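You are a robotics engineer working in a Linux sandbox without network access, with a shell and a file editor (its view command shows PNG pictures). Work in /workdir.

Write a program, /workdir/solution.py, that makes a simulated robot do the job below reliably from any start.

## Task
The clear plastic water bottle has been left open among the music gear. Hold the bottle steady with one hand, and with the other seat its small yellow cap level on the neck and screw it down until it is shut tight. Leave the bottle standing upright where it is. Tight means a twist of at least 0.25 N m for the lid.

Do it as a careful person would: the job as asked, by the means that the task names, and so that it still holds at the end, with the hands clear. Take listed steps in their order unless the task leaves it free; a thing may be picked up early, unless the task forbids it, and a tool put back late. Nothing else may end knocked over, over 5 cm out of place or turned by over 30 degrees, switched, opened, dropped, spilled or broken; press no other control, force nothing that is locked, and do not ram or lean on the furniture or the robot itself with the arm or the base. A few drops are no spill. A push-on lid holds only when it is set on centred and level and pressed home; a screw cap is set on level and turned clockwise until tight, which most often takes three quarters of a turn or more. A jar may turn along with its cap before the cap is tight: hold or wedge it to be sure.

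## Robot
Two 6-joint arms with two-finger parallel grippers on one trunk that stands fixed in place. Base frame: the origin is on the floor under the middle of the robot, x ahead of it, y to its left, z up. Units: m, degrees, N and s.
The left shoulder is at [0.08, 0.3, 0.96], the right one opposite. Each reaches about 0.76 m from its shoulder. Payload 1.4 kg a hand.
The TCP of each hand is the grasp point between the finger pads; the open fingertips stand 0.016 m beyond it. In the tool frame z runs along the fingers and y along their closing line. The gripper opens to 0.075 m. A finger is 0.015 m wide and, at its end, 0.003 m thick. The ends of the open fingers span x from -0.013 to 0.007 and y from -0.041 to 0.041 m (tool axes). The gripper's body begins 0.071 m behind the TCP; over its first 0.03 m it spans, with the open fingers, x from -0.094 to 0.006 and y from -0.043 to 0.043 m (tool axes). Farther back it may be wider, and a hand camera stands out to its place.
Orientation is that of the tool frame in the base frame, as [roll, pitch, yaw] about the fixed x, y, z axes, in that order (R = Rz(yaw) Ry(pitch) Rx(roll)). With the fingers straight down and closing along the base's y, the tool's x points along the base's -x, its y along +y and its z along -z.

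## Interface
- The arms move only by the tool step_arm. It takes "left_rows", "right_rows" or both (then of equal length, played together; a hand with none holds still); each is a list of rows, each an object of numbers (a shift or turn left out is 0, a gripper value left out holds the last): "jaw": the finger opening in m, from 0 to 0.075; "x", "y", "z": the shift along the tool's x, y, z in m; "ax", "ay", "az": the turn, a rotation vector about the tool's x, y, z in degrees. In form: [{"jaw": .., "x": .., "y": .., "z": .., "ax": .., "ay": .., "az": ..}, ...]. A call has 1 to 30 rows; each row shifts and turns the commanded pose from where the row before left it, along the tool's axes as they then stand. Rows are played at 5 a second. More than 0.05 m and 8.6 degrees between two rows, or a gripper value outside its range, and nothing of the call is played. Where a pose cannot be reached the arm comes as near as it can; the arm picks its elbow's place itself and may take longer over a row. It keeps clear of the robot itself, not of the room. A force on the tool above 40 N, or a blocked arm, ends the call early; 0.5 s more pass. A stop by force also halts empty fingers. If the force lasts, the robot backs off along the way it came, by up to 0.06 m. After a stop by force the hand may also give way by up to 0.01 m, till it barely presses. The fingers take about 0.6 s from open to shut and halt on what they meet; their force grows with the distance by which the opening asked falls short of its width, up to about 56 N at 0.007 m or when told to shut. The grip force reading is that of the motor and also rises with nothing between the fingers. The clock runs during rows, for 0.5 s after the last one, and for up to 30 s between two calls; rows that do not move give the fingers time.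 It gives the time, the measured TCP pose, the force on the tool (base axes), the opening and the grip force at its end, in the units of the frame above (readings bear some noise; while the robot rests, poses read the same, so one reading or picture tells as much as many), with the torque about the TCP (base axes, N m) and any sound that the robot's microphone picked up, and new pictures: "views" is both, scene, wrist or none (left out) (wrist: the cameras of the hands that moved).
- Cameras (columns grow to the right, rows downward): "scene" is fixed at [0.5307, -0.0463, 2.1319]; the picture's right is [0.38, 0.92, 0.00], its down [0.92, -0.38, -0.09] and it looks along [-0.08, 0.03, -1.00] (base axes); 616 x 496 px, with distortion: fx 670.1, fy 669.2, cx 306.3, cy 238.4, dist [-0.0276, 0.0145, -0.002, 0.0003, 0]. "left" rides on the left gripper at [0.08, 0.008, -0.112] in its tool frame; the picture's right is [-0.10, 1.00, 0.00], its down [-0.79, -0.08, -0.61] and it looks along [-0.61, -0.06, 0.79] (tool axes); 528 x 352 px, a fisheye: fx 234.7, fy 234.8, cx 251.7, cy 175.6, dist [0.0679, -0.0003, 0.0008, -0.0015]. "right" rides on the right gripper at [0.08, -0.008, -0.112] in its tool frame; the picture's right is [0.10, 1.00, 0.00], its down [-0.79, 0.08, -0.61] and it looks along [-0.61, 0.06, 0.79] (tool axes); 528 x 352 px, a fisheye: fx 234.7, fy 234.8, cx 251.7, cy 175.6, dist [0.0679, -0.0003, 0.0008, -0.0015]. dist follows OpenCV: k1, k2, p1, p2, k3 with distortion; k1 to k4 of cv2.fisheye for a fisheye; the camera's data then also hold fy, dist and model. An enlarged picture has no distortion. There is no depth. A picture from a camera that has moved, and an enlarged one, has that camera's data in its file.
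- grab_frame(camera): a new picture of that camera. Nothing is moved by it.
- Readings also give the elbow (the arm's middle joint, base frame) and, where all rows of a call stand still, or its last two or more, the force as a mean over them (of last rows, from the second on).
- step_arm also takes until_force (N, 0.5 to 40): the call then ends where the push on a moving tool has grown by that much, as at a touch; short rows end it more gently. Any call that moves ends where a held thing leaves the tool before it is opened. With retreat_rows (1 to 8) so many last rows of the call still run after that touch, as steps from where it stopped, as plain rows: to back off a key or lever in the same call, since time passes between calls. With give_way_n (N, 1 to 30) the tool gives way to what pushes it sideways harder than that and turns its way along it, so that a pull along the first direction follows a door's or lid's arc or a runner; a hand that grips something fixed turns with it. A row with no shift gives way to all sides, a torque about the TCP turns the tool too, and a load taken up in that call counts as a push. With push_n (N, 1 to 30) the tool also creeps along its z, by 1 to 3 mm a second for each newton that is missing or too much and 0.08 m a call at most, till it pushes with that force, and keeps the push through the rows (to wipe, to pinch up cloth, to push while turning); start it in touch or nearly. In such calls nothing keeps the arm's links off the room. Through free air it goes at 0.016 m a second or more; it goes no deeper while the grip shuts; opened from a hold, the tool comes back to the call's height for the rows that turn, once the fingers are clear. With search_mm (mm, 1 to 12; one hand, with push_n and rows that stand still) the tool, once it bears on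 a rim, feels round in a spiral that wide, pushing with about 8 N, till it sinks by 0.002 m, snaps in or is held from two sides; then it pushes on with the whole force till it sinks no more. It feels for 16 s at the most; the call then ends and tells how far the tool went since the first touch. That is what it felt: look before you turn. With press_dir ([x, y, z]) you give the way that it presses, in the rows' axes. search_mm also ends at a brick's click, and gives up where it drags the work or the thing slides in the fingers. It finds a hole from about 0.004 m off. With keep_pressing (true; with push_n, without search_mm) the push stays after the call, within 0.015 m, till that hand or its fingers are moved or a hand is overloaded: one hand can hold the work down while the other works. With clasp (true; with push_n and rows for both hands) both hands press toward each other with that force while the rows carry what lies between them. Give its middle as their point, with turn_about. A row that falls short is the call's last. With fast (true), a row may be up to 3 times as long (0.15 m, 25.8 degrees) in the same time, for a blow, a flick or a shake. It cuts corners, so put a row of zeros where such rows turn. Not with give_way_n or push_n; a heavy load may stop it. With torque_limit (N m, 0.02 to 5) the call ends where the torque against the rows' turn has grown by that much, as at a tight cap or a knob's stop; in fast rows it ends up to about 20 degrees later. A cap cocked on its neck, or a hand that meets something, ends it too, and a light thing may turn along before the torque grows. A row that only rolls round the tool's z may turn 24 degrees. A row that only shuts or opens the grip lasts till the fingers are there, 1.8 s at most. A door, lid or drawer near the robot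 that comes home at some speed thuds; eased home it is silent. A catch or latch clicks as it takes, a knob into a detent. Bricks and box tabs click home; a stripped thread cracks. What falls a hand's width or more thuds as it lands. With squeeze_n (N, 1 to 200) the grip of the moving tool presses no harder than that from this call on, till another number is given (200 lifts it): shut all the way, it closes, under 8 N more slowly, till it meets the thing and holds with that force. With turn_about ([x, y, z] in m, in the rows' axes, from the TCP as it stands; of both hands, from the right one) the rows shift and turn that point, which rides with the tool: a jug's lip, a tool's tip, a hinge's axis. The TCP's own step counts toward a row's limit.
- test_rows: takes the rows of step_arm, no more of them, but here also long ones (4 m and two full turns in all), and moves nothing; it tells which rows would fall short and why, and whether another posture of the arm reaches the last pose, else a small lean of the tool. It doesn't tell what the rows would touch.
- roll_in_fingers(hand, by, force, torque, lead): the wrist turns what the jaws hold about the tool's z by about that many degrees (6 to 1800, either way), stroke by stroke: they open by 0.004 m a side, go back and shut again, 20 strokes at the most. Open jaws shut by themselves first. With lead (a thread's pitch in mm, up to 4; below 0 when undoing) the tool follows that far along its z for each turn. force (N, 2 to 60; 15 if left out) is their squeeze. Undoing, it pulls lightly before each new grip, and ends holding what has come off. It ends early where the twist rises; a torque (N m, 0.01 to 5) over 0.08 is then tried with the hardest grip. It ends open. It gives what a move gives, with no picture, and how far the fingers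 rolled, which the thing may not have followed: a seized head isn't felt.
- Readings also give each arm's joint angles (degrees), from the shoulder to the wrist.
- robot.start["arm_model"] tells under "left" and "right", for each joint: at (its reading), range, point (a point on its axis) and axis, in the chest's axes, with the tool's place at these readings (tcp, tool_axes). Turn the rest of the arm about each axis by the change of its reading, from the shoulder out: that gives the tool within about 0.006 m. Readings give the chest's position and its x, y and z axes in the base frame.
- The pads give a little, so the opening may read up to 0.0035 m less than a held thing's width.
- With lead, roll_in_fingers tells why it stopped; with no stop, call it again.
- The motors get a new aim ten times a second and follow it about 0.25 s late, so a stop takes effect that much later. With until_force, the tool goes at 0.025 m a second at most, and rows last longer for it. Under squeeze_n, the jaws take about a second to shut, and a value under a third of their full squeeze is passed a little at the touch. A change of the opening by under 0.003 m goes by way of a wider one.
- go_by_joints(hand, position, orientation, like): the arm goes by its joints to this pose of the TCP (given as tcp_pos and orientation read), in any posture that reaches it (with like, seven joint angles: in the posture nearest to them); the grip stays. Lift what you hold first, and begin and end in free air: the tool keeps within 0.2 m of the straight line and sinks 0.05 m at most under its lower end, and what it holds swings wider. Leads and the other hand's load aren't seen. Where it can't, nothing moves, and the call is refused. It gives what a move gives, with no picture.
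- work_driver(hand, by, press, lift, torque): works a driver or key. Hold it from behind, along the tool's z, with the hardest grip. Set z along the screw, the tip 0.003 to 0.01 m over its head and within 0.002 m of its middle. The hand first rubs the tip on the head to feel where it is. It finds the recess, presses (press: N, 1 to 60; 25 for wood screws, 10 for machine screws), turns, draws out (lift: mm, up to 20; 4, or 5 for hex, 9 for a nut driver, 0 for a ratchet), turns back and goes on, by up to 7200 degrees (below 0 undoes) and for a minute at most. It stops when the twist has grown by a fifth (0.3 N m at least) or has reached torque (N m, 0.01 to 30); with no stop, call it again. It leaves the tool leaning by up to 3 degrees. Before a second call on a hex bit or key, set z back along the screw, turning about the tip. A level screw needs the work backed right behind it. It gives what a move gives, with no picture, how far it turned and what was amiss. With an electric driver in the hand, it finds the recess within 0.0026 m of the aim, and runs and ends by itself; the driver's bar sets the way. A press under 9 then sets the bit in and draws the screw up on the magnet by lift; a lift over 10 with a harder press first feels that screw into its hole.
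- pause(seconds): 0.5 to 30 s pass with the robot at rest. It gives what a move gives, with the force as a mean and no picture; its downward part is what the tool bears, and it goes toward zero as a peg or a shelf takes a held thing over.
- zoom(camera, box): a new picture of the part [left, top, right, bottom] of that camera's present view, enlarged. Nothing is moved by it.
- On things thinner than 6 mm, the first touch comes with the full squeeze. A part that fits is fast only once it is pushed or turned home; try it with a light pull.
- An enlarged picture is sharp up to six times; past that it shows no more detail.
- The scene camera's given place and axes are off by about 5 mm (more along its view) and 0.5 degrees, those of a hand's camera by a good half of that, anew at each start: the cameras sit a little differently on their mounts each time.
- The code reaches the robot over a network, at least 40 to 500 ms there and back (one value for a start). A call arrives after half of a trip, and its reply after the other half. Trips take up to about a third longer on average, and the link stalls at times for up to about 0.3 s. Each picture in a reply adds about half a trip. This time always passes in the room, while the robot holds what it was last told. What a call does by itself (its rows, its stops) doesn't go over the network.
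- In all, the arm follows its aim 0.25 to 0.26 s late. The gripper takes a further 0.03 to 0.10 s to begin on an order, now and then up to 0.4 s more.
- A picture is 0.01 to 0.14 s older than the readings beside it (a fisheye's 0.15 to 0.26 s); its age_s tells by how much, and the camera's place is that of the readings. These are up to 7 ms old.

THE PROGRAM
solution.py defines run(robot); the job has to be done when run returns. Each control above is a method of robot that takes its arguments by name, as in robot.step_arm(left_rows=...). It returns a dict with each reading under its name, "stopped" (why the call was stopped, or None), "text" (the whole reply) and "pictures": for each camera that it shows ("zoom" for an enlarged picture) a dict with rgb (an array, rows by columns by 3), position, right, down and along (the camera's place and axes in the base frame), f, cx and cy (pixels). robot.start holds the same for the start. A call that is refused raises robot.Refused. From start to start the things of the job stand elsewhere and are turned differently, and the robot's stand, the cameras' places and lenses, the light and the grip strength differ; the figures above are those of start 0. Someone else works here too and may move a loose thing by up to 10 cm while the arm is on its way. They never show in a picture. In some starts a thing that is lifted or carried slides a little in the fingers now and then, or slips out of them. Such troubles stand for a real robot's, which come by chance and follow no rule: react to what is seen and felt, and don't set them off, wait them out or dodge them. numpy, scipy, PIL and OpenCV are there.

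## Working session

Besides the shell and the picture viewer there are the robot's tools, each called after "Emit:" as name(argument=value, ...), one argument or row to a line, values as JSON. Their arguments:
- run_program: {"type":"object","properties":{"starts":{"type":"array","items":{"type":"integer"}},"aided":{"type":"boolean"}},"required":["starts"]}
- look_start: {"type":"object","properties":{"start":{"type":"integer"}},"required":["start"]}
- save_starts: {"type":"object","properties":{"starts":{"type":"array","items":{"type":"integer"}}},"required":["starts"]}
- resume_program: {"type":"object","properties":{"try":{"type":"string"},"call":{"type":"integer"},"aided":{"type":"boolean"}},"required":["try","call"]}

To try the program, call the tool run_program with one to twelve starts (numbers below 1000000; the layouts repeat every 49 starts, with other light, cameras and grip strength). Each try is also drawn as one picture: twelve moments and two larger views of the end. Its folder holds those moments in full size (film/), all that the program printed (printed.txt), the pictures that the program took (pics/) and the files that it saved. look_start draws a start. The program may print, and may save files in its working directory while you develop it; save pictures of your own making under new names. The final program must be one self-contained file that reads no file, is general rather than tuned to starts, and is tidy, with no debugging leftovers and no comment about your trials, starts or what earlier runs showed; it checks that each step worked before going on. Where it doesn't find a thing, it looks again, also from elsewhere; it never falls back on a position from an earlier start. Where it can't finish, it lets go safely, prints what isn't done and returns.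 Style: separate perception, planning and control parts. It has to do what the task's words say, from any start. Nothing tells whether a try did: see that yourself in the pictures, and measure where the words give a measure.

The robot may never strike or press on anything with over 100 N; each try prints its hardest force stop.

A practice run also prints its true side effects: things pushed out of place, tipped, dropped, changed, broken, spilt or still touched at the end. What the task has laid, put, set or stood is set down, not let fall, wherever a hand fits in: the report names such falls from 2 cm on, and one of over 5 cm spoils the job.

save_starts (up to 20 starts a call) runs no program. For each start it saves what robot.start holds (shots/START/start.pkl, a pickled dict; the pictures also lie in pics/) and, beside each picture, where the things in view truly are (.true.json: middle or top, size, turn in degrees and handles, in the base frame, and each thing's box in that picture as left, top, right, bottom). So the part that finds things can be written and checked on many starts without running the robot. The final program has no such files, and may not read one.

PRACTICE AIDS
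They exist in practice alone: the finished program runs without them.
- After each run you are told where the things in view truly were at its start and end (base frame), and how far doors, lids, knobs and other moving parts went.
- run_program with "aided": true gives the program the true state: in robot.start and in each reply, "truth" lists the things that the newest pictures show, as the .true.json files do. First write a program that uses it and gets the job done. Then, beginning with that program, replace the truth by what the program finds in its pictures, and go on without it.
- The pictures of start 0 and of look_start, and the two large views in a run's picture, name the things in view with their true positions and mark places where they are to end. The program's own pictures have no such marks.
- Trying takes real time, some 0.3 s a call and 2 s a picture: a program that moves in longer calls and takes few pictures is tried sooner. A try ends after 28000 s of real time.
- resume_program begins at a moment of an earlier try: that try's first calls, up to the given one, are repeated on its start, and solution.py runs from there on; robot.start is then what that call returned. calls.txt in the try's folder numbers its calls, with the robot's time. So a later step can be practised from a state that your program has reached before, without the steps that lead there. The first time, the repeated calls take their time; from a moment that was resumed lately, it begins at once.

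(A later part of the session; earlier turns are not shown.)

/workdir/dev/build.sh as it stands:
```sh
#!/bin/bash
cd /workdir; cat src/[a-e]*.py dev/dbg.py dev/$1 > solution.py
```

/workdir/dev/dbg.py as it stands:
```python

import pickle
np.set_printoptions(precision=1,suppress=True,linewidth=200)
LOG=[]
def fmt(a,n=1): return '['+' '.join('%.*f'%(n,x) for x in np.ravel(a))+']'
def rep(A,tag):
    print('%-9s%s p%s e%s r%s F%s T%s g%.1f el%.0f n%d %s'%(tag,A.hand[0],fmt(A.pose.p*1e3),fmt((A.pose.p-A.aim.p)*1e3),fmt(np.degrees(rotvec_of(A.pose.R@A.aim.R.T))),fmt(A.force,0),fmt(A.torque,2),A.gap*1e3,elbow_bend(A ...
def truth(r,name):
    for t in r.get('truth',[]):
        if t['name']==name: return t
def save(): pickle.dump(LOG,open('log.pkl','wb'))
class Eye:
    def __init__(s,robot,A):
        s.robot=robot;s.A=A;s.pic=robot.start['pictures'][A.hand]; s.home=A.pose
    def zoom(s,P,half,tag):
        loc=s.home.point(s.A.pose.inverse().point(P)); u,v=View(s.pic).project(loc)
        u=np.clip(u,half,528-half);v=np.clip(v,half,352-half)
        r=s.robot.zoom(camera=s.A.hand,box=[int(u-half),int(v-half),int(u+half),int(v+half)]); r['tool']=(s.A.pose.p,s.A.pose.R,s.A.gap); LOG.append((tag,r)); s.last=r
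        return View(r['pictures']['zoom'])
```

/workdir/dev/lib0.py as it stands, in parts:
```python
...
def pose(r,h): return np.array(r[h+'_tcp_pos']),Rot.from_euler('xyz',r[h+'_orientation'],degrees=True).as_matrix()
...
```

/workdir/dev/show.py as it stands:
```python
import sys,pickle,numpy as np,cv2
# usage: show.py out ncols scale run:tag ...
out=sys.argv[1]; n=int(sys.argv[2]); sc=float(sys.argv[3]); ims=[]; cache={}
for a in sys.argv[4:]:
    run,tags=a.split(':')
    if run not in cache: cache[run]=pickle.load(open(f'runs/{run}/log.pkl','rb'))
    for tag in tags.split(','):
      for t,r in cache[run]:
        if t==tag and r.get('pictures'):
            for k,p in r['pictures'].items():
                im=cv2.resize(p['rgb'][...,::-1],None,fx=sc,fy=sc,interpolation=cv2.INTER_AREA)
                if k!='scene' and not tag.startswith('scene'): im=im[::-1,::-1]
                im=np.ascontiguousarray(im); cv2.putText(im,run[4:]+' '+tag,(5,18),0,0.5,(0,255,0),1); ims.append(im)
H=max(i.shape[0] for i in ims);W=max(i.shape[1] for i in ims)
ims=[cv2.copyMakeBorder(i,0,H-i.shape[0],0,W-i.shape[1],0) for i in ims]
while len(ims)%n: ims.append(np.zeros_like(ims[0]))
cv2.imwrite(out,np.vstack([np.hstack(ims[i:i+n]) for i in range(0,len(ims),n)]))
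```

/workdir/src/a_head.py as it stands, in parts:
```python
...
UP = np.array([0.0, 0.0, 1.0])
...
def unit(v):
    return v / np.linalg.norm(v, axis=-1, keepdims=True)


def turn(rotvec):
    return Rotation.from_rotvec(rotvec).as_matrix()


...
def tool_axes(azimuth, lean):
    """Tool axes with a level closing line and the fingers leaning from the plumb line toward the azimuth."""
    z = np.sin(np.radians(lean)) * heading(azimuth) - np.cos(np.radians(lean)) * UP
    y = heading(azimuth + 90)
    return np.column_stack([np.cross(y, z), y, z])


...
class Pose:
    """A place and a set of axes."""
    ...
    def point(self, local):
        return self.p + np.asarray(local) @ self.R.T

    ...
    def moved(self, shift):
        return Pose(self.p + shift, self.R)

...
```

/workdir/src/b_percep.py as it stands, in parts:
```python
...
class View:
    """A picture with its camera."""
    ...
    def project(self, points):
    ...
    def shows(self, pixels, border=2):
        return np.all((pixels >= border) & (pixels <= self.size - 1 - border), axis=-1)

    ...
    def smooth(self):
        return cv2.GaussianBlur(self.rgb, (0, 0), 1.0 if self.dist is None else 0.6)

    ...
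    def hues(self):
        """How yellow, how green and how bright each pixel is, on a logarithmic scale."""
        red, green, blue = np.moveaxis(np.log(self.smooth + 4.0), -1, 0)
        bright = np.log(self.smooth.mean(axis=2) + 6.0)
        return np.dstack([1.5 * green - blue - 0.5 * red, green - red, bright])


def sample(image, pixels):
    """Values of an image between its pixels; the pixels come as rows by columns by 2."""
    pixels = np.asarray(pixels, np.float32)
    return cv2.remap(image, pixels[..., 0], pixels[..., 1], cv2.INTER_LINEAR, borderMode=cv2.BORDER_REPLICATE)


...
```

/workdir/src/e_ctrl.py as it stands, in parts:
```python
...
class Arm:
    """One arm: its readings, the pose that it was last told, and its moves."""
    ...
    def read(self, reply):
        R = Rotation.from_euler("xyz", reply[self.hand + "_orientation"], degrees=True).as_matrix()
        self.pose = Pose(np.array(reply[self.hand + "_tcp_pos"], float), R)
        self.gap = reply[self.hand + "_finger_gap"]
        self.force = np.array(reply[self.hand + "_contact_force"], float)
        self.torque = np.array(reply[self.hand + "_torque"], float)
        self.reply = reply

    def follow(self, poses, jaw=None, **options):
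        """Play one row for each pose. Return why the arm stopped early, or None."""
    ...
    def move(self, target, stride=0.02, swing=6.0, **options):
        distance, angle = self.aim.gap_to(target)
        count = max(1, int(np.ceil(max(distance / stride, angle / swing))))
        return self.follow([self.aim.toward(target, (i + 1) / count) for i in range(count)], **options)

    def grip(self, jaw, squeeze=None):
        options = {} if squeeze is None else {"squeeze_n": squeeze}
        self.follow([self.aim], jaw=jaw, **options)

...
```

View /workdir/dev/t.png

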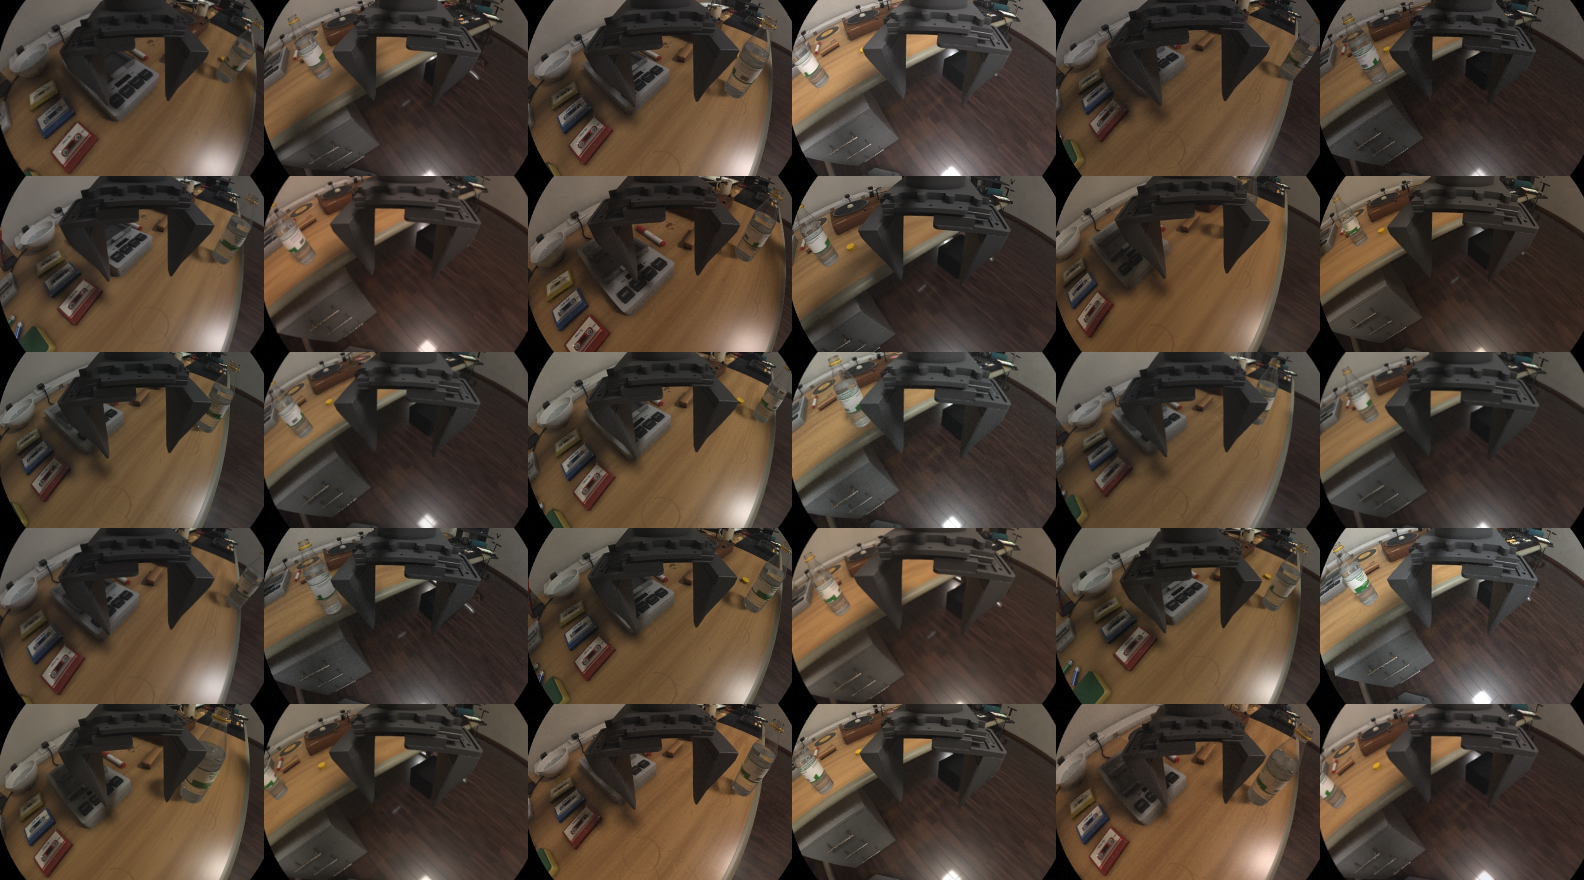

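```bash
cd /workdir && cat > dev/e9.py <<'EOF'
def run(robot):
  try: go(robot)
  finally: save()
def go(robot):
    st=robot.start; LOG.append(('start',st))
    for hand,sg in (('right',-1),('left',1)):
        A=Arm(robot,hand); E=Eye(robot,A)
        A.move(A.aim.moved(.1*UP),stride=.04)
        A.move(Pose(np.array([.48,sg*.33,1.02]),tool_axes(sg*10,55)),stride=.04,swing=8)
        for jaw in (.075,.055,.03):
            A.grip(jaw); A.follow([A.aim]*2)
            E.zoom(A.pose.point([0,0,-.005]),100,hand+'%d'%(jaw*1000))
EOF
dev/build.sh e9.py
```

```text
(no output)
```

Emit:
run_program(
  starts=[1,3,12,14,16,24],
  aided=true,
)

```text
start 1: the program ran to its end; ended at 19 s after 22 calls; force stops 0; side effects: none; picture: runs/014_start1/film.png
truly, at the start (base frame, m): water bottle middle [0.486, 0.093, 0.856], turned 111.0 degrees; tape play key middle [0.501, 0.354, 0.793], slid to -0.0 (shut 0.0, open 0.002); tape rewind key middle [0.524, 0.332, 0.793], slid to -0.0 (shut 0.0, open 0.002); tape stop key middle [0.547, 0.309, 0.793], slid to -0.0 (shut 0.0, open 0.002); tape recorder lid middle [0.57, 0.401, 0.807], turned to -0.0 degrees (shut 0.0, open 100.0); cassette middle [0.389, 0.474, 0.756], turned -37.0 degrees; tape recorder middle [0.587, 0.417, 0.778], turned -45.0 degrees; cassette middle [0.456, 0.541, 0.756], turned -46.0 degrees; velvet record brush middle [0.665, 0.198, 0.763], turned -35.0 degrees; sponge middle [0.265, 0.576, 0.766]; marker pen middle [0.696, 0.336, 0.759], turned 40.0 degrees; cassette middle [0.523, 0.608, 0.756], turned -55.0 degrees; rechargeable battery middle [0.304, 0.645, 0.757], turned -5.0 degrees; top desk drawers desk drawer middle [0.46, 0.22, 0.504], slid to 0.0 (shut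 0.0, open 0.385); lid middle [0.651, -0.014, 0.756], turned -45.0 degrees; rechargeable battery middle [0.324, 0.691, 0.757], turned -35.0 degrees
truly, at the end (base frame, m): water bottle middle [0.486, 0.093, 0.856], turned 111.0 degrees; tape play key middle [0.501, 0.354, 0.793], slid to -0.0 (shut 0.0, open 0.002); tape record key middle [0.479, 0.377, 0.793], slid to -0.0 (shut 0.0, open 0.002); tape rewind key middle [0.524, 0.332, 0.793], slid to -0.0 (shut 0.0, open 0.002); tape stop key middle [0.547, 0.309, 0.793], slid to -0.0 (shut 0.0, open 0.002); tape recorder lid middle [0.57, 0.401, 0.807], turned to -0.0 degrees (shut 0.0, open 100.0); tape recorder middle [0.587, 0.417, 0.778], turned -45.0 degrees; cassette middle [0.389, 0.474, 0.756], turned -37.0 degrees; cassette middle [0.456, 0.541, 0.756], turned -46.0 degrees; marker pen middle [0.696, 0.336, 0.759], turned 40.0 degrees; velvet record brush middle [0.665, 0.198, 0.763], turned -35.0 degrees; cassette middle [0.523, 0.608, 0.756], turned -55.0 degrees; sponge middle [0.265, 0.576, 0.766]; lid middle [0.651, -0.014, 0.756], turned -45.0 degrees; rechargeable battery middle [0.304, 0.645, 0.757], turned -5.0 degrees
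truly, parts that move: tape play key slides from 0 (shut) to 2 (open) mm: -0 at the start, -0 to -0 on the way, -0 at the end; tape rewind key slides from 0 (shut) to 2 (open) mm: -0 at the start, -0 to -0 on the way, -0 at the end; tape stop key slides from 0 (shut) to 2 (open) mm: -0 at the start, -0 to -0 on the way, -0 at the end; tape recorder lid turns from 0 (shut) to 100 (open) degrees: -0 at the start, -0 to -0 on the way, -0 at the end; top desk drawers desk drawer slides from 0 (shut) to 385 (open) mm: 0 at the start, 0 to 0 on the way, 0 at the end; tape record key slides from 0 (shut) to 2 (open) mm: -0 at the start, -0 to -0 on the way, -0 at the end

start 3: the program ran to its end; ended at 20 s after 22 calls; force stops 0; side effects: none; picture: runs/014_start3/film.png
truly, at the start (base frame, m): water bottle middle [0.507, 0.019, 0.856], turned -115.0 degrees; tape record key middle [0.514, 0.342, 0.793], slid to -0.0 (shut 0.0, open 0.002); tape play key middle [0.537, 0.319, 0.793], slid to -0.0 (shut 0.0, open 0.002); tape rewind key middle [0.559, 0.296, 0.793], slid to -0.0 (shut 0.0, open 0.002); cassette middle [0.424, 0.438, 0.756], turned -37.0 degrees; tape stop key middle [0.582, 0.274, 0.793], slid to -0.0 (shut 0.0, open 0.002); tape recorder lid middle [0.606, 0.365, 0.807], turned to -0.0 degrees (shut 0.0, open 100.0); cassette middle [0.491, 0.506, 0.756], turned -46.0 degrees; tape recorder middle [0.622, 0.382, 0.778], turned -45.0 degrees; sponge middle [0.301, 0.541, 0.766]; rechargeable battery middle [0.34, 0.61, 0.757], turned -5.0 degrees; cassette middle [0.559, 0.573, 0.756], turned -55.0 degrees; velvet record brush middle [0.7, 0.163, 0.763], turned -35.0 degrees; marker pen middle [0.732, 0.301, 0.759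], turned 40.0 degrees; rechargeable battery middle [0.36, 0.656, 0.757], turned -35.0 degrees; lid middle [0.686, -0.049, 0.756], turned -45.0 degrees
truly, at the end (base frame, m): water bottle middle [0.507, 0.019, 0.856], turned -115.0 degrees; tape record key middle [0.514, 0.342, 0.793], slid to -0.0 (shut 0.0, open 0.002); tape play key middle [0.537, 0.319, 0.793], slid to -0.0 (shut 0.0, open 0.002); tape rewind key middle [0.559, 0.296, 0.793], slid to -0.0 (shut 0.0, open 0.002); tape recorder lid middle [0.606, 0.365, 0.807], turned to -0.0 degrees (shut 0.0, open 100.0); tape stop key middle [0.582, 0.274, 0.793], slid to -0.0 (shut 0.0, open 0.002); cassette middle [0.424, 0.438, 0.756], turned -37.0 degrees; tape recorder middle [0.622, 0.382, 0.778], turned -45.0 degrees; cassette middle [0.491, 0.506, 0.756], turned -46.0 degrees; marker pen middle [0.732, 0.301, 0.759], turned 40.0 degrees; cassette middle [0.559, 0.573, 0.756], turned -55.0 degrees; sponge middle [0.301, 0.541, 0.766]; velvet record brush middle [0.7, 0.163, 0.763], turned -35.0 degrees; rechargeable battery middle [0.34, 0.61, 0.757], turned -5.0 degrees; lid middle [0.686, -0.049, 0.756], turned -45.0 degrees; rechargeable battery middle [0.36, 0.656, 0.757], turned -35.0 degrees
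truly, parts that move: tape record key slides from 0 (shut) to 2 (open) mm: -0 at the start, -0 to -0 on the way, -0 at the end; tape play key slides from 0 (shut) to 2 (open) mm: -0 at the start, -0 to -0 on the way, -0 at the end; tape rewind key slides from 0 (shut) to 2 (open) mm: -0 at the start, -0 to -0 on the way, -0 at the end; tape stop key slides from 0 (shut) to 2 (open) mm: -0 at the start, -0 to -0 on the way, -0 at the end; tape recorder lid turns from 0 (shut) to 100 (open) degrees: -0 at the start, -0 to -0 on the way, -0 at the end; top desk drawers desk drawer slides from 0 (shut) to 385 (open) mm: 0 at the start, 0 to 0 on the way, 0 at the end

start 12: the program ran to its end; ended at 18 s after 22 calls; force stops 0; side effects: none; picture: runs/014_start12/film.png
truly, at the start (base frame, m): water bottle middle [0.476, 0.155, 0.856], turned -78.0 degrees; tape play key middle [0.466, 0.39, 0.793], slid to -0.0 (shut 0.0, open 0.002); tape rewind key middle [0.489, 0.367, 0.793], slid to -0.0 (shut 0.0, open 0.002); tape record key middle [0.443, 0.412, 0.793], slid to -0.0 (shut 0.0, open 0.002); tape stop key middle [0.511, 0.344, 0.793], slid to -0.0 (shut 0.0, open 0.002); tape recorder lid middle [0.535, 0.436, 0.807], turned to -0.0 degrees (shut 0.0, open 100.0); tape recorder middle [0.552, 0.453, 0.778], turned -45.0 degrees; cassette middle [0.354, 0.509, 0.756], turned -37.0 degrees; velvet record brush middle [0.629, 0.233, 0.763], turned -35.0 degrees; marker pen middle [0.661, 0.371, 0.759], turned 40.0 degrees; cassette middle [0.421, 0.576, 0.756], turned -46.0 degrees; sponge middle [0.23, 0.612, 0.766]; lid middle [0.615, 0.021, 0.756], turned -45.0 degrees; cassette middle [0.488, 0.643, 0.756], turned -55.0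 degrees; top desk drawers desk drawer middle [0.425, 0.255, 0.504], slid to 0.0 (shut 0.0, open 0.385); rechargeable battery middle [0.269, 0.681, 0.757], turned -5.0 degrees
truly, at the end (base frame, m): water bottle middle [0.476, 0.155, 0.856], turned -78.0 degrees; tape stop key middle [0.511, 0.344, 0.793], slid to -0.0 (shut 0.0, open 0.002); tape rewind key middle [0.489, 0.367, 0.793], slid to -0.0 (shut 0.0, open 0.002); tape play key middle [0.466, 0.39, 0.793], slid to -0.0 (shut 0.0, open 0.002); tape record key middle [0.443, 0.412, 0.793], slid to -0.0 (shut 0.0, open 0.002); tape recorder lid middle [0.535, 0.436, 0.807], turned to -0.0 degrees (shut 0.0, open 100.0); tape recorder middle [0.552, 0.453, 0.778], turned -45.0 degrees; velvet record brush middle [0.629, 0.233, 0.763], turned -35.0 degrees; marker pen middle [0.661, 0.371, 0.759], turned 40.0 degrees; cassette middle [0.354, 0.509, 0.756], turned -37.0 degrees; cassette middle [0.421, 0.576, 0.756], turned -46.0 degrees; cassette middle [0.488, 0.643, 0.756], turned -55.0 degrees; lid middle [0.615, 0.021, 0.756], turned -45.0 degrees
truly, parts that move: tape play key slides from 0 (shut) to 2 (open) mm: -0 at the start, -0 to -0 on the way, -0 at the end; tape rewind key slides from 0 (shut) to 2 (open) mm: -0 at the start, -0 to -0 on the way, -0 at the end; tape record key slides from 0 (shut) to 2 (open) mm: -0 at the start, -0 to -0 on the way, -0 at the end; tape stop key slides from 0 (shut) to 2 (open) mm: -0 at the start, -0 to -0 on the way, -0 at the end; tape recorder lid turns from 0 (shut) to 100 (open) degrees: -0 at the start, -0 to -0 on the way, -0 at the end; top desk drawers desk drawer slides from 0 (shut) to 385 (open) mm: 0 at the start, 0 to 0 on the way, 0 at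 the end

start 14: the program ran to its end; ended at 18 s after 22 calls; force stops 0; side effects: none; picture: runs/014_start14/film.png
truly, at the start (base frame, m): water bottle middle [0.454, 0.12, 0.856], turned 150.0 degrees; tape play key middle [0.466, 0.39, 0.793], slid to -0.0 (shut 0.0, open 0.002); tape rewind key middle [0.489, 0.367, 0.793], slid to -0.0 (shut 0.0, open 0.002); tape record key middle [0.443, 0.412, 0.793], slid to -0.0 (shut 0.0, open 0.002); tape stop key middle [0.511, 0.344, 0.793], slid to -0.0 (shut 0.0, open 0.002); tape recorder lid middle [0.535, 0.436, 0.807], turned to -0.0 degrees (shut 0.0, open 100.0); tape recorder middle [0.552, 0.453, 0.778], turned -45.0 degrees; cassette middle [0.354, 0.509, 0.756], turned -37.0 degrees; velvet record brush middle [0.629, 0.233, 0.763], turned -35.0 degrees; marker pen middle [0.661, 0.371, 0.759], turned 40.0 degrees; cassette middle [0.421, 0.576, 0.756], turned -46.0 degrees; sponge middle [0.23, 0.612, 0.766]; cassette middle [0.488, 0.643, 0.756], turned -55.0 degrees; lid middle [0.615, 0.021, 0.756], turned -45.0 degrees; top desk drawers desk drawer middle [0.425, 0.255, 0.504], slid to 0.0 (shut 0.0, open 0.385); rechargeable battery middle [0.269, 0.681, 0.757], turned -5.0 degrees
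truly, at the end (base frame, m): water bottle middle [0.454, 0.12, 0.856], turned 150.0 degrees; tape stop key middle [0.511, 0.344, 0.793], slid to -0.0 (shut 0.0, open 0.002); tape rewind key middle [0.489, 0.367, 0.793], slid to -0.0 (shut 0.0, open 0.002); tape play key middle [0.466, 0.39, 0.793], slid to -0.0 (shut 0.0, open 0.002); tape record key middle [0.443, 0.412, 0.793], slid to -0.0 (shut 0.0, open 0.002); tape recorder lid middle [0.535, 0.436, 0.807], turned to -0.0 degrees (shut 0.0, open 100.0); tape recorder middle [0.552, 0.453, 0.778], turned -45.0 degrees; velvet record brush middle [0.629, 0.233, 0.763], turned -35.0 degrees; marker pen middle [0.661, 0.371, 0.759], turned 40.0 degrees; cassette middle [0.354, 0.509, 0.756], turned -37.0 degrees; cassette middle [0.421, 0.576, 0.756], turned -46.0 degrees; cassette middle [0.488, 0.643, 0.756], turned -55.0 degrees; lid middle [0.615, 0.021, 0.756], turned -45.0 degrees; sponge middle [0.23, 0.612, 0.766]; vinyl single middle [0.834, 0.467, 0.752], turned 115.0 degrees
truly, parts that move: tape play key slides from 0 (shut) to 2 (open) mm: -0 at the start, -0 to -0 on the way, -0 at the end; tape rewind key slides from 0 (shut) to 2 (open) mm: -0 at the start, -0 to -0 on the way, -0 at the end; tape record key slides from 0 (shut) to 2 (open) mm: -0 at the start, -0 to -0 on the way, -0 at the end; tape stop key slides from 0 (shut) to 2 (open) mm: -0 at the start, -0 to -0 on the way, -0 at the end; tape recorder lid turns from 0 (shut) to 100 (open) degrees: -0 at the start, -0 to -0 on the way, -0 at the end; top desk drawers desk drawer slides from 0 (shut) to 385 (open) mm: 0 at the start, 0 to 0 on the way, 0 at the end

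start 16: the program ran to its end; ended at 18 s after 22 calls; force stops 0; side effects: none; picture: runs/014_start16/film.png
truly, at the start (base frame, m): water bottle middle [0.532, 0.054, 0.856], turned 97.0 degrees; tape record key middle [0.514, 0.412, 0.793], slid to -0.0 (shut 0.0, open 0.002); tape play key middle [0.537, 0.39, 0.793], slid to -0.0 (shut 0.0, open 0.002); tape rewind key middle [0.559, 0.367, 0.793], slid to -0.0 (shut 0.0, open 0.002); tape stop key middle [0.582, 0.344, 0.793], slid to -0.0 (shut 0.0, open 0.002); cassette middle [0.424, 0.509, 0.756], turned -37.0 degrees; tape recorder lid middle [0.606, 0.436, 0.807], turned to -0.0 degrees (shut 0.0, open 100.0); tape recorder middle [0.622, 0.453, 0.778], turned -45.0 degrees; cassette middle [0.491, 0.576, 0.756], turned -46.0 degrees; velvet record brush middle [0.7, 0.233, 0.763], turned -35.0 degrees; sponge middle [0.301, 0.612, 0.766]; marker pen middle [0.732, 0.371, 0.759], turned 40.0 degrees; top desk drawers desk drawer middle [0.495, 0.255, 0.504], slid to 0.0 (shut 0.0, open 0.385); cassette middle [0.559, 0.643, 0.756], turned -55.0 degrees; lid middle [0.686, 0.021, 0.756], turned -45.0 degrees
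truly, at the end (base frame, m): water bottle middle [0.532, 0.054, 0.856], turned 97.0 degrees; tape play key middle [0.537, 0.39, 0.793], slid to -0.0 (shut 0.0, open 0.002); tape rewind key middle [0.559, 0.367, 0.793], slid to -0.0 (shut 0.0, open 0.002); tape record key middle [0.514, 0.412, 0.793], slid to -0.0 (shut 0.0, open 0.002); tape stop key middle [0.582, 0.344, 0.793], slid to -0.0 (shut 0.0, open 0.002); tape recorder lid middle [0.606, 0.436, 0.807], turned to -0.0 degrees (shut 0.0, open 100.0); tape recorder middle [0.622, 0.453, 0.778], turned -45.0 degrees; cassette middle [0.424, 0.509, 0.756], turned -37.0 degrees; velvet record brush middle [0.7, 0.233, 0.763], turned -35.0 degrees; cassette middle [0.491, 0.576, 0.756], turned -46.0 degrees; marker pen middle [0.732, 0.371, 0.759], turned 40.0 degrees; cassette middle [0.559, 0.643, 0.756], turned -55.0 degrees; sponge middle [0.301, 0.612, 0.766]
truly, parts that move: tape record key slides from 0 (shut) to 2 (open) mm: -0 at the start, -0 to -0 on the way, -0 at the end; tape play key slides from 0 (shut) to 2 (open) mm: -0 at the start, -0 to -0 on the way, -0 at the end; tape rewind key slides from 0 (shut) to 2 (open) mm: -0 at the start, -0 to -0 on the way, -0 at the end; tape stop key slides from 0 (shut) to 2 (open) mm: -0 at the start, -0 to -0 on the way, -0 at the end; tape recorder lid turns from 0 (shut) to 100 (open) degrees: -0 at the start, -0 to -0 on the way, -0 at the end; top desk drawers desk drawer slides from 0 (shut) to 385 (open) mm: 0 at the start, 0 to 0 on the way, 0 at the end

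start 24: the program ran to its end; ended at 21 s after 22 calls; force stops 0; side effects: none; picture: runs/014_start24/film.png
truly, at the start (base frame, m): water bottle middle [0.59, -0.136, 0.856], turned -29.0 degrees; tape record key middle [0.479, 0.306, 0.793], slid to -0.0 (shut 0.0, open 0.002); tape play key middle [0.501, 0.284, 0.793], slid to -0.0 (shut 0.0, open 0.002); tape rewind key middle [0.524, 0.261, 0.793], slid to -0.0 (shut 0.0, open 0.002); cassette middle [0.389, 0.403, 0.756], turned -37.0 degrees; tape stop key middle [0.547, 0.238, 0.793], slid to -0.0 (shut 0.0, open 0.002); tape recorder lid middle [0.57, 0.33, 0.807], turned to -0.0 degrees (shut 0.0, open 100.0); cassette middle [0.456, 0.47, 0.756], turned -46.0 degrees; tape recorder middle [0.587, 0.346, 0.778], turned -45.0 degrees; sponge middle [0.265, 0.506, 0.766]; cassette middle [0.523, 0.537, 0.756], turned -55.0 degrees; rechargeable battery middle [0.304, 0.575, 0.757], turned -5.0 degrees; marker pen middle [0.696, 0.265, 0.759], turned 40.0 degrees; velvet record brush middle [0.665, 0.127, 0.763], turned -35.0 degrees; rechargeable battery middle [0.324, 0.621, 0.757], turned -35.0 degrees; lid middle [0.651, -0.085, 0.756], turned -45.0 degrees
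truly, at the end (base frame, m): water bottle middle [0.59, -0.136, 0.856], turned -29.0 degrees; tape record key middle [0.479, 0.306, 0.793], slid to -0.0 (shut 0.0, open 0.002); tape recorder lid middle [0.57, 0.33, 0.807], turned to -0.0 degrees (shut 0.0, open 100.0); tape play key middle [0.501, 0.284, 0.793], slid to -0.0 (shut 0.0, open 0.002); tape rewind key middle [0.524, 0.261, 0.793], slid to -0.0 (shut 0.0, open 0.002); tape stop key middle [0.547, 0.238, 0.793], slid to -0.0 (shut 0.0, open 0.002); tape recorder middle [0.587, 0.346, 0.778], turned -45.0 degrees; cassette middle [0.389, 0.403, 0.756], turned -37.0 degrees; cassette middle [0.456, 0.47, 0.756], turned -46.0 degrees; cassette middle [0.523, 0.537, 0.756], turned -55.0 degrees; marker pen middle [0.696, 0.265, 0.759], turned 40.0 degrees; velvet record brush middle [0.665, 0.127, 0.763], turned -35.0 degrees; sponge middle [0.265, 0.506, 0.766]; lid middle [0.651, -0.085, 0.756], turned -45.0 degrees; rechargeable battery middle [0.304, 0.575, 0.757], turned -5.0 degrees; cereal bowl middle [0.64, 0.619, 0.784], turned -45.0 degrees
truly, parts that move: tape record key slides from 0 (shut) to 2 (open) mm: -0 at the start, -0 to -0 on the way, -0 at the end; tape play key slides from 0 (shut) to 2 (open) mm: -0 at the start, -0 to -0 on the way, -0 at the end; tape rewind key slides from 0 (shut) to 2 (open) mm: -0 at the start, -0 to -0 on the way, -0 at the end; tape stop key slides from 0 (shut) to 2 (open) mm: -0 at the start, -0 to -0 on the way, -0 at the end; tape recorder lid turns from 0 (shut) to 100 (open) degrees: -0 at the start, -0 to -0 on the way, -0 at the end
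```

```bash
cd /workdir && python dev/show.py dev/t.png 3 1.0 014_start1:right75,right55,right30 014_start12:left75,left55,left30
```

```text
(no output)
```

View /workdir/dev/t.png

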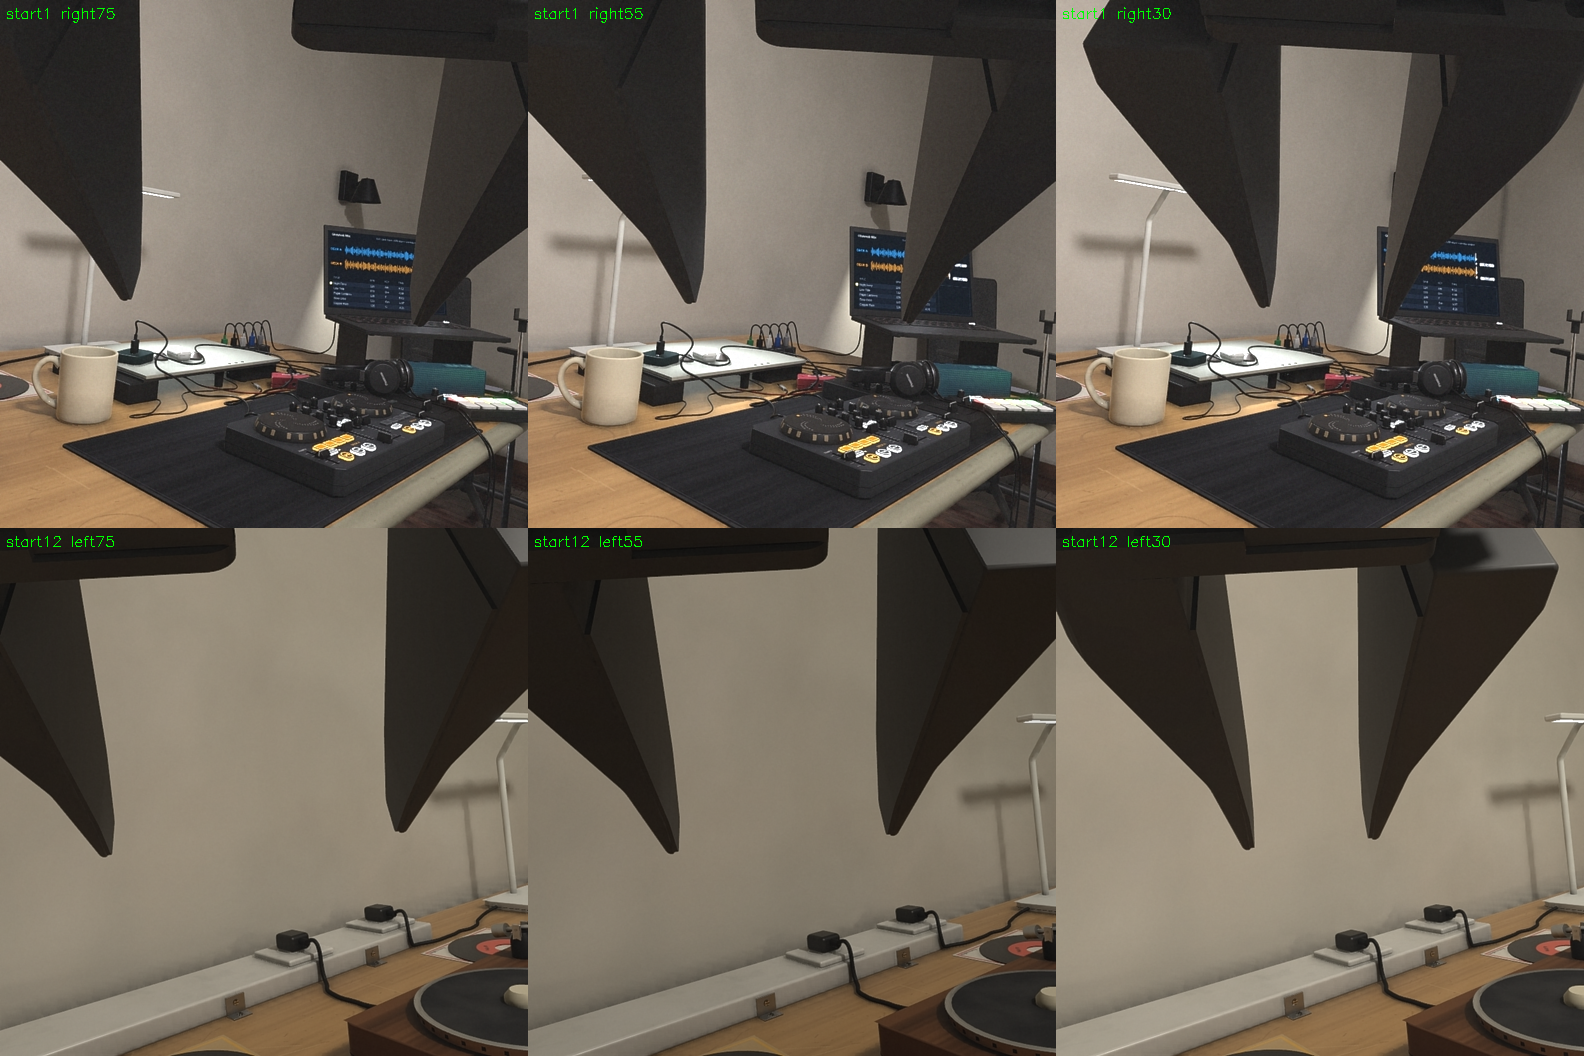

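```bash
cd /workdir && cat > dev/fingers.py <<'EOF'
import pickle,sys,numpy as np,cv2
exec(open('src/a_head.py').read()); exec(open('src/b_percep.py').read())
from scipy.optimize import least_squares
np.set_printoptions(precision=2,suppress=True,linewidth=200)
D=[]
for s in (1,3,12,14,16,24):
    for t,r in pickle.load(open(f'runs/014_start{s}/log.pkl','rb'))[1:]:
        p,R,g=r['tool']; pic=dict(r['pictures']['zoom'])
        pic['position']=R.T@(pic['position']-p)
        for k in('right','down','along'): pic[k]=R.T@pic[k]
        D.append(((s,t[:-2]),View(pic),g))
v=[d for d in D if d[0]==(12,'left')][0]
print(v[1].eye,v[2])
A=[(0,222),(52,269),(100,327),(110,326),(114,294),(106,237),(79,52)]
B=[(528,160),(444,242),(405,303),(395,303),(385,272),(384,205),(387,0)]
def P(V,g,side): 
    V=np.array(V,float).copy(); V[...,1]=side*(V[...,1]+g/2); return V
V=[]
for a,b in zip(A,B):
    a=527-np.array(a);b=527-np.array(b)
    f=lambda x:np.r_[v[1].project(P(x,v[2],1))-a,v[1].project(P(x,v[2],-1))-b]
    f2=lambda x:np.r_[v[1].project(P(x,v[2],-1))-a,v[1].project(P(x,v[2],1))-b]
    r=min((least_squares(F,[0,0,0],x_scale=.01) for F in(f,f2)),key=lambda r:r.cost); V.append(r.x); print(r.x*1e3,r.cost)
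EOF
python dev/fingers.py
```

```text
[ 0.08  0.01 -0.11] 0.0749
[ 19.48   4.35 -48.32] 151.40851386572575
[-25.79 -98.84  26.35] 2.8457330033044683
[-18.02  14.    49.12] 0.6435144902659264
[-19.38  11.22  51.  ] 0.2080291744977661
[-31.72  10.46  49.92] 0.008700811791759747
[-46.6   10.89  33.79] 32.83249334934765
[-74.94   8.75 -21.81] 318.9669421031085
```

```bash
cd /workdir && cat > dev/fingers.py <<'EOF'
import pickle,sys,numpy as np,cv2
exec(open('src/a_head.py').read()); exec(open('src/b_percep.py').read())
from scipy.optimize import least_squares
np.set_printoptions(precision=2,suppress=True,linewidth=200)
D=[]
for s in (1,3,12,14,16,24):
    for t,r in pickle.load(open(f'runs/014_start{s}/log.pkl','rb'))[1:]:
        p,R,g=r['tool']; pic=dict(r['pictures']['zoom'])
        pic['position']=R.T@(pic['position']-p)
        for k in('right','down','along'): pic[k]=R.T@pic[k]
        D.append(((s,t[:-2]),View(pic),g))
vs=[d for d in D if d[0]==(12,'left')]
# picks (rotated picture) for jaw 75 and 30
A75=[(52,269),(100,327),(110,326),(114,294),(106,237)]
B75=[(444,242),(405,303),(395,303),(385,272),(384,205)]
A30=[(1207-1056,787-528),(1243-1056,849-528),(1252-1056,848-528),(1254-1056,818-528),(1250-1056,750-528)]
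B30=[(1408-1056,773-528),(1378-1056,838-528),(1369-1056,837-528),(1362-1056,806-528),(1358-1056,740-528)]
def P(V,g,side): 
    V=np.array(V,float).copy(); V[...,1]=side*(V[...,1]+g/2); return V
for k in range(5):
    def f(x):
        return np.concatenate([vs[i][1].project(P(x[:3],vs[i][2],sd)+[0,x[3],0])-(527-np.array(px[k])) for i,px,sd in((0,A75,1),(0,B75,-1),(2,A30,1),(2,B30,-1))])
    r=least_squares(f,[0,0,0,0],x_scale=.01); print(r.x*1e3,r.cost)
EOF
python dev/fingers.py
```

```text
[ 0.2   8.7  -8.1   2.04] 13.398503340590903
[ 3.17  2.9  14.55  1.9 ] 2.4290044535095094
[ 2.05  0.73 15.99  1.87] 2.126068742732968
[-7.17 -0.01 14.74  1.81] 3.087809684780669
[-16.61  -0.71  -1.36   1.86] 44.987654104166886
```

```bash
cd /workdir && cat >> dev/fingers.py <<'EOF'
def f(x):
    return np.concatenate([vs[i][1].project(P(x[:3],vs[i][2],sd)+[0,x[3],0])-(527-np.array(px)) for i,px,sd in((1,(59,105),1),(1,(437,84),-1),(2,(137,101),1),(2,(365,87),-1))])
r=least_squares(f,[0,0,0,0],x_scale=.01); print('pad near upper',r.x*1e3,r.cost)
V=np.array([[8,27,-38],[0.2,8.7,-8.1],[3.1,2.9,15],[2.5,0.3,15.5],[-7.2,0,15],[-15,0,-1.4],[-30,0,-50]])*1e-3
keys=sorted(set(d[0] for d in D)); off={k:np.zeros(6) for k in keys}; off[(12,'left')][1]=.0019
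def pts(V):
    out=[]
    for a,b,n in zip(V[:-1],V[1:],(14,14,2,5,8,14)):
        out.append(a+np.outer((np.arange(n)+.5)/n*.8+.1,b-a))
    return out
def model(V,o,g,sd,v):
    c=np.array([.08,0,-.112])
    return [v.project((P(q,g,sd)-c)@turn(o[3:]).T+c+o[:3]) for q in pts(V)]
def collect(reach):
    obs=[]
    for k,v,g in D:
        for sd in(1,-1):
            segs=model(V,off[k],g,sd,v); N=[]
            for s in segs:
                d=unit(s[-1]-s[0]); N.append(np.tile(np.array([d[1],-d[0]])*sd,(len(s),1)))
            px=np.vstack(segs);N=np.vstack(N)
            st=np.arange(-reach,reach+.1,.5); line=px[:,None]+st[None,:,None]*N[:,None]
            br=v.hues[...,2].copy(); c=sample(br,line+1.5*N[:,None])-sample(br,line-1.5*N[:,None])
            c=c*SG; lin=v.smooth.mean(2); c2=(sample(lin,line+N[:,None])-sample(lin,line-N[:,None]))*SG
            j=(c2*np.exp(-.5*(st/reach)**2)).argmax(1); w=(c[np.arange(len(j)),j]>.3)*v.shows(px,6)
            obs.append((k,v,g,sd,px+st[j][:,None]*N,N,w))
    return obs
SG=1
a=sum(o[-1].sum() for o in collect(15)); SG=-1; b=sum(o[-1].sum() for o in collect(15)); print(a,b); SG=1 if a>b else -1
V0=V.copy()
for it,reach in enumerate((22,18,12,8,5,3,3)):
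    obs=collect(reach)
    def res(x):
        Vx=x[:21].reshape(7,3); O=dict(zip(keys,x[21:].reshape(-1,6)))
        r=[np.sum((np.vstack(model(Vx,O[k],g,sd,v))-t)*N,1)*w for k,v,g,sd,t,N,w in obs]
        return np.concatenate(r+[(x[21:].reshape(-1,6)/[.003,.003,.003,.005,.005,.005]).ravel(),(Vx-V0).ravel()/(.006 if it>1 else .001),Vx[3:,1]/1e-4])
    x=least_squares(res,np.r_[V.ravel(),np.concatenate([off[k] for k in keys])],loss='cauchy',f_scale=max(reach/5,.7),x_scale=1e-3,max_nfev=12).x
    V=x[:21].reshape(7,3); off=dict(zip(keys,x[21:].reshape(-1,6))); r=res(x); print(reach,np.median(np.abs(r[r!=0])))
print(V*1e3)
for k in keys: print(k,off[k][:3]*1e3,np.degrees(off[k][3:]))
ims=[]
for k,v,g in D[1::6]:
    im=v.rgb[...,::-1].astype(np.uint8).copy()
    for sd in(1,-1):
        for q in np.vstack(model(V,off[k],g,sd,v)): cv2.circle(im,tuple(np.round(q).astype(int)),1,(0,255,0),-1)
    ims.append(im[::-1,::-1])
cv2.imwrite('dev/t.png',np.vstack([np.hstack(ims[:3]),np.hstack(ims[3:])]))
EOF
time python dev/fingers.py
```

```text
[ 0.2   8.7  -8.1   2.04] 13.398503340590903
[ 3.17  2.9  14.55  1.9 ] 2.4290044535095094
[ 2.05  0.73 15.99  1.87] 2.126068742732968
[-7.17 -0.01 14.74  1.81] 3.087809684780669
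[-16.61  -0.71  -1.36   1.86] 44.987654104166886
pad near upper [  2.4    4.12 -54.15   1.81] 2.5754796489540133
522 2941
22 1.0405274738362449
18 0.31571250780961513
12 0.2856700419394895
8 0.2371420417876467
5 0.2284574224653703
3 0.0941952225537959
3 0.07240728190865747
[[  5.48  17.59 -38.36]
 [  4.91   7.47 -13.04]
 [  4.68   2.65  15.11]
 [  3.63   0.17  14.89]
 [ -6.35   0.03  14.54]
 [-18.95   0.01   0.29]
 [-63.68   3.06 -49.31]]
(1, 'left') [ 4.46  1.07 -0.06] [ 0.3   0.26 -0.17]
(1, 'right') [-1.59 -2.13  2.71] [-0.03 -0.14  0.18]
(3, 'left') [ 3.21 -1.84 -1.61] [-0.04  0.12  0.24]
(3, 'right') [-1.09  0.68 -0.28] [-0.01  0.12 -0.39]
(12, 'left') [-1.9   3.4  -0.09] [0.25 0.27 0.63]
(12, 'right') [ 0.61  0.77 -0.5 ] [0.09 0.01 0.11]
(14, 'left') [-1.28 -3.85  5.07] [-0.21 -0.1  -0.04]
(14, 'right') [ 1.14 -0.47 -1.6 ] [ 0.05 -0.26 -0.13]
(16, 'left') [ 3.63 -1.4   2.4 ] [ 0.24  0.11 -0.06]
(16, 'right') [ 7.99  2.46 -5.12] [-0.07 -0.14 -0.16]
(24, 'left') [-2.49  1.16 -0.49] [ 0.2  -0.03  0.28]
(24, 'right') [ 0.48 -3.76  2.46] [-0.16 -0.07 -0.09]
real	1m31.981s
user	1m38.525s
sys	0m0.420s
```

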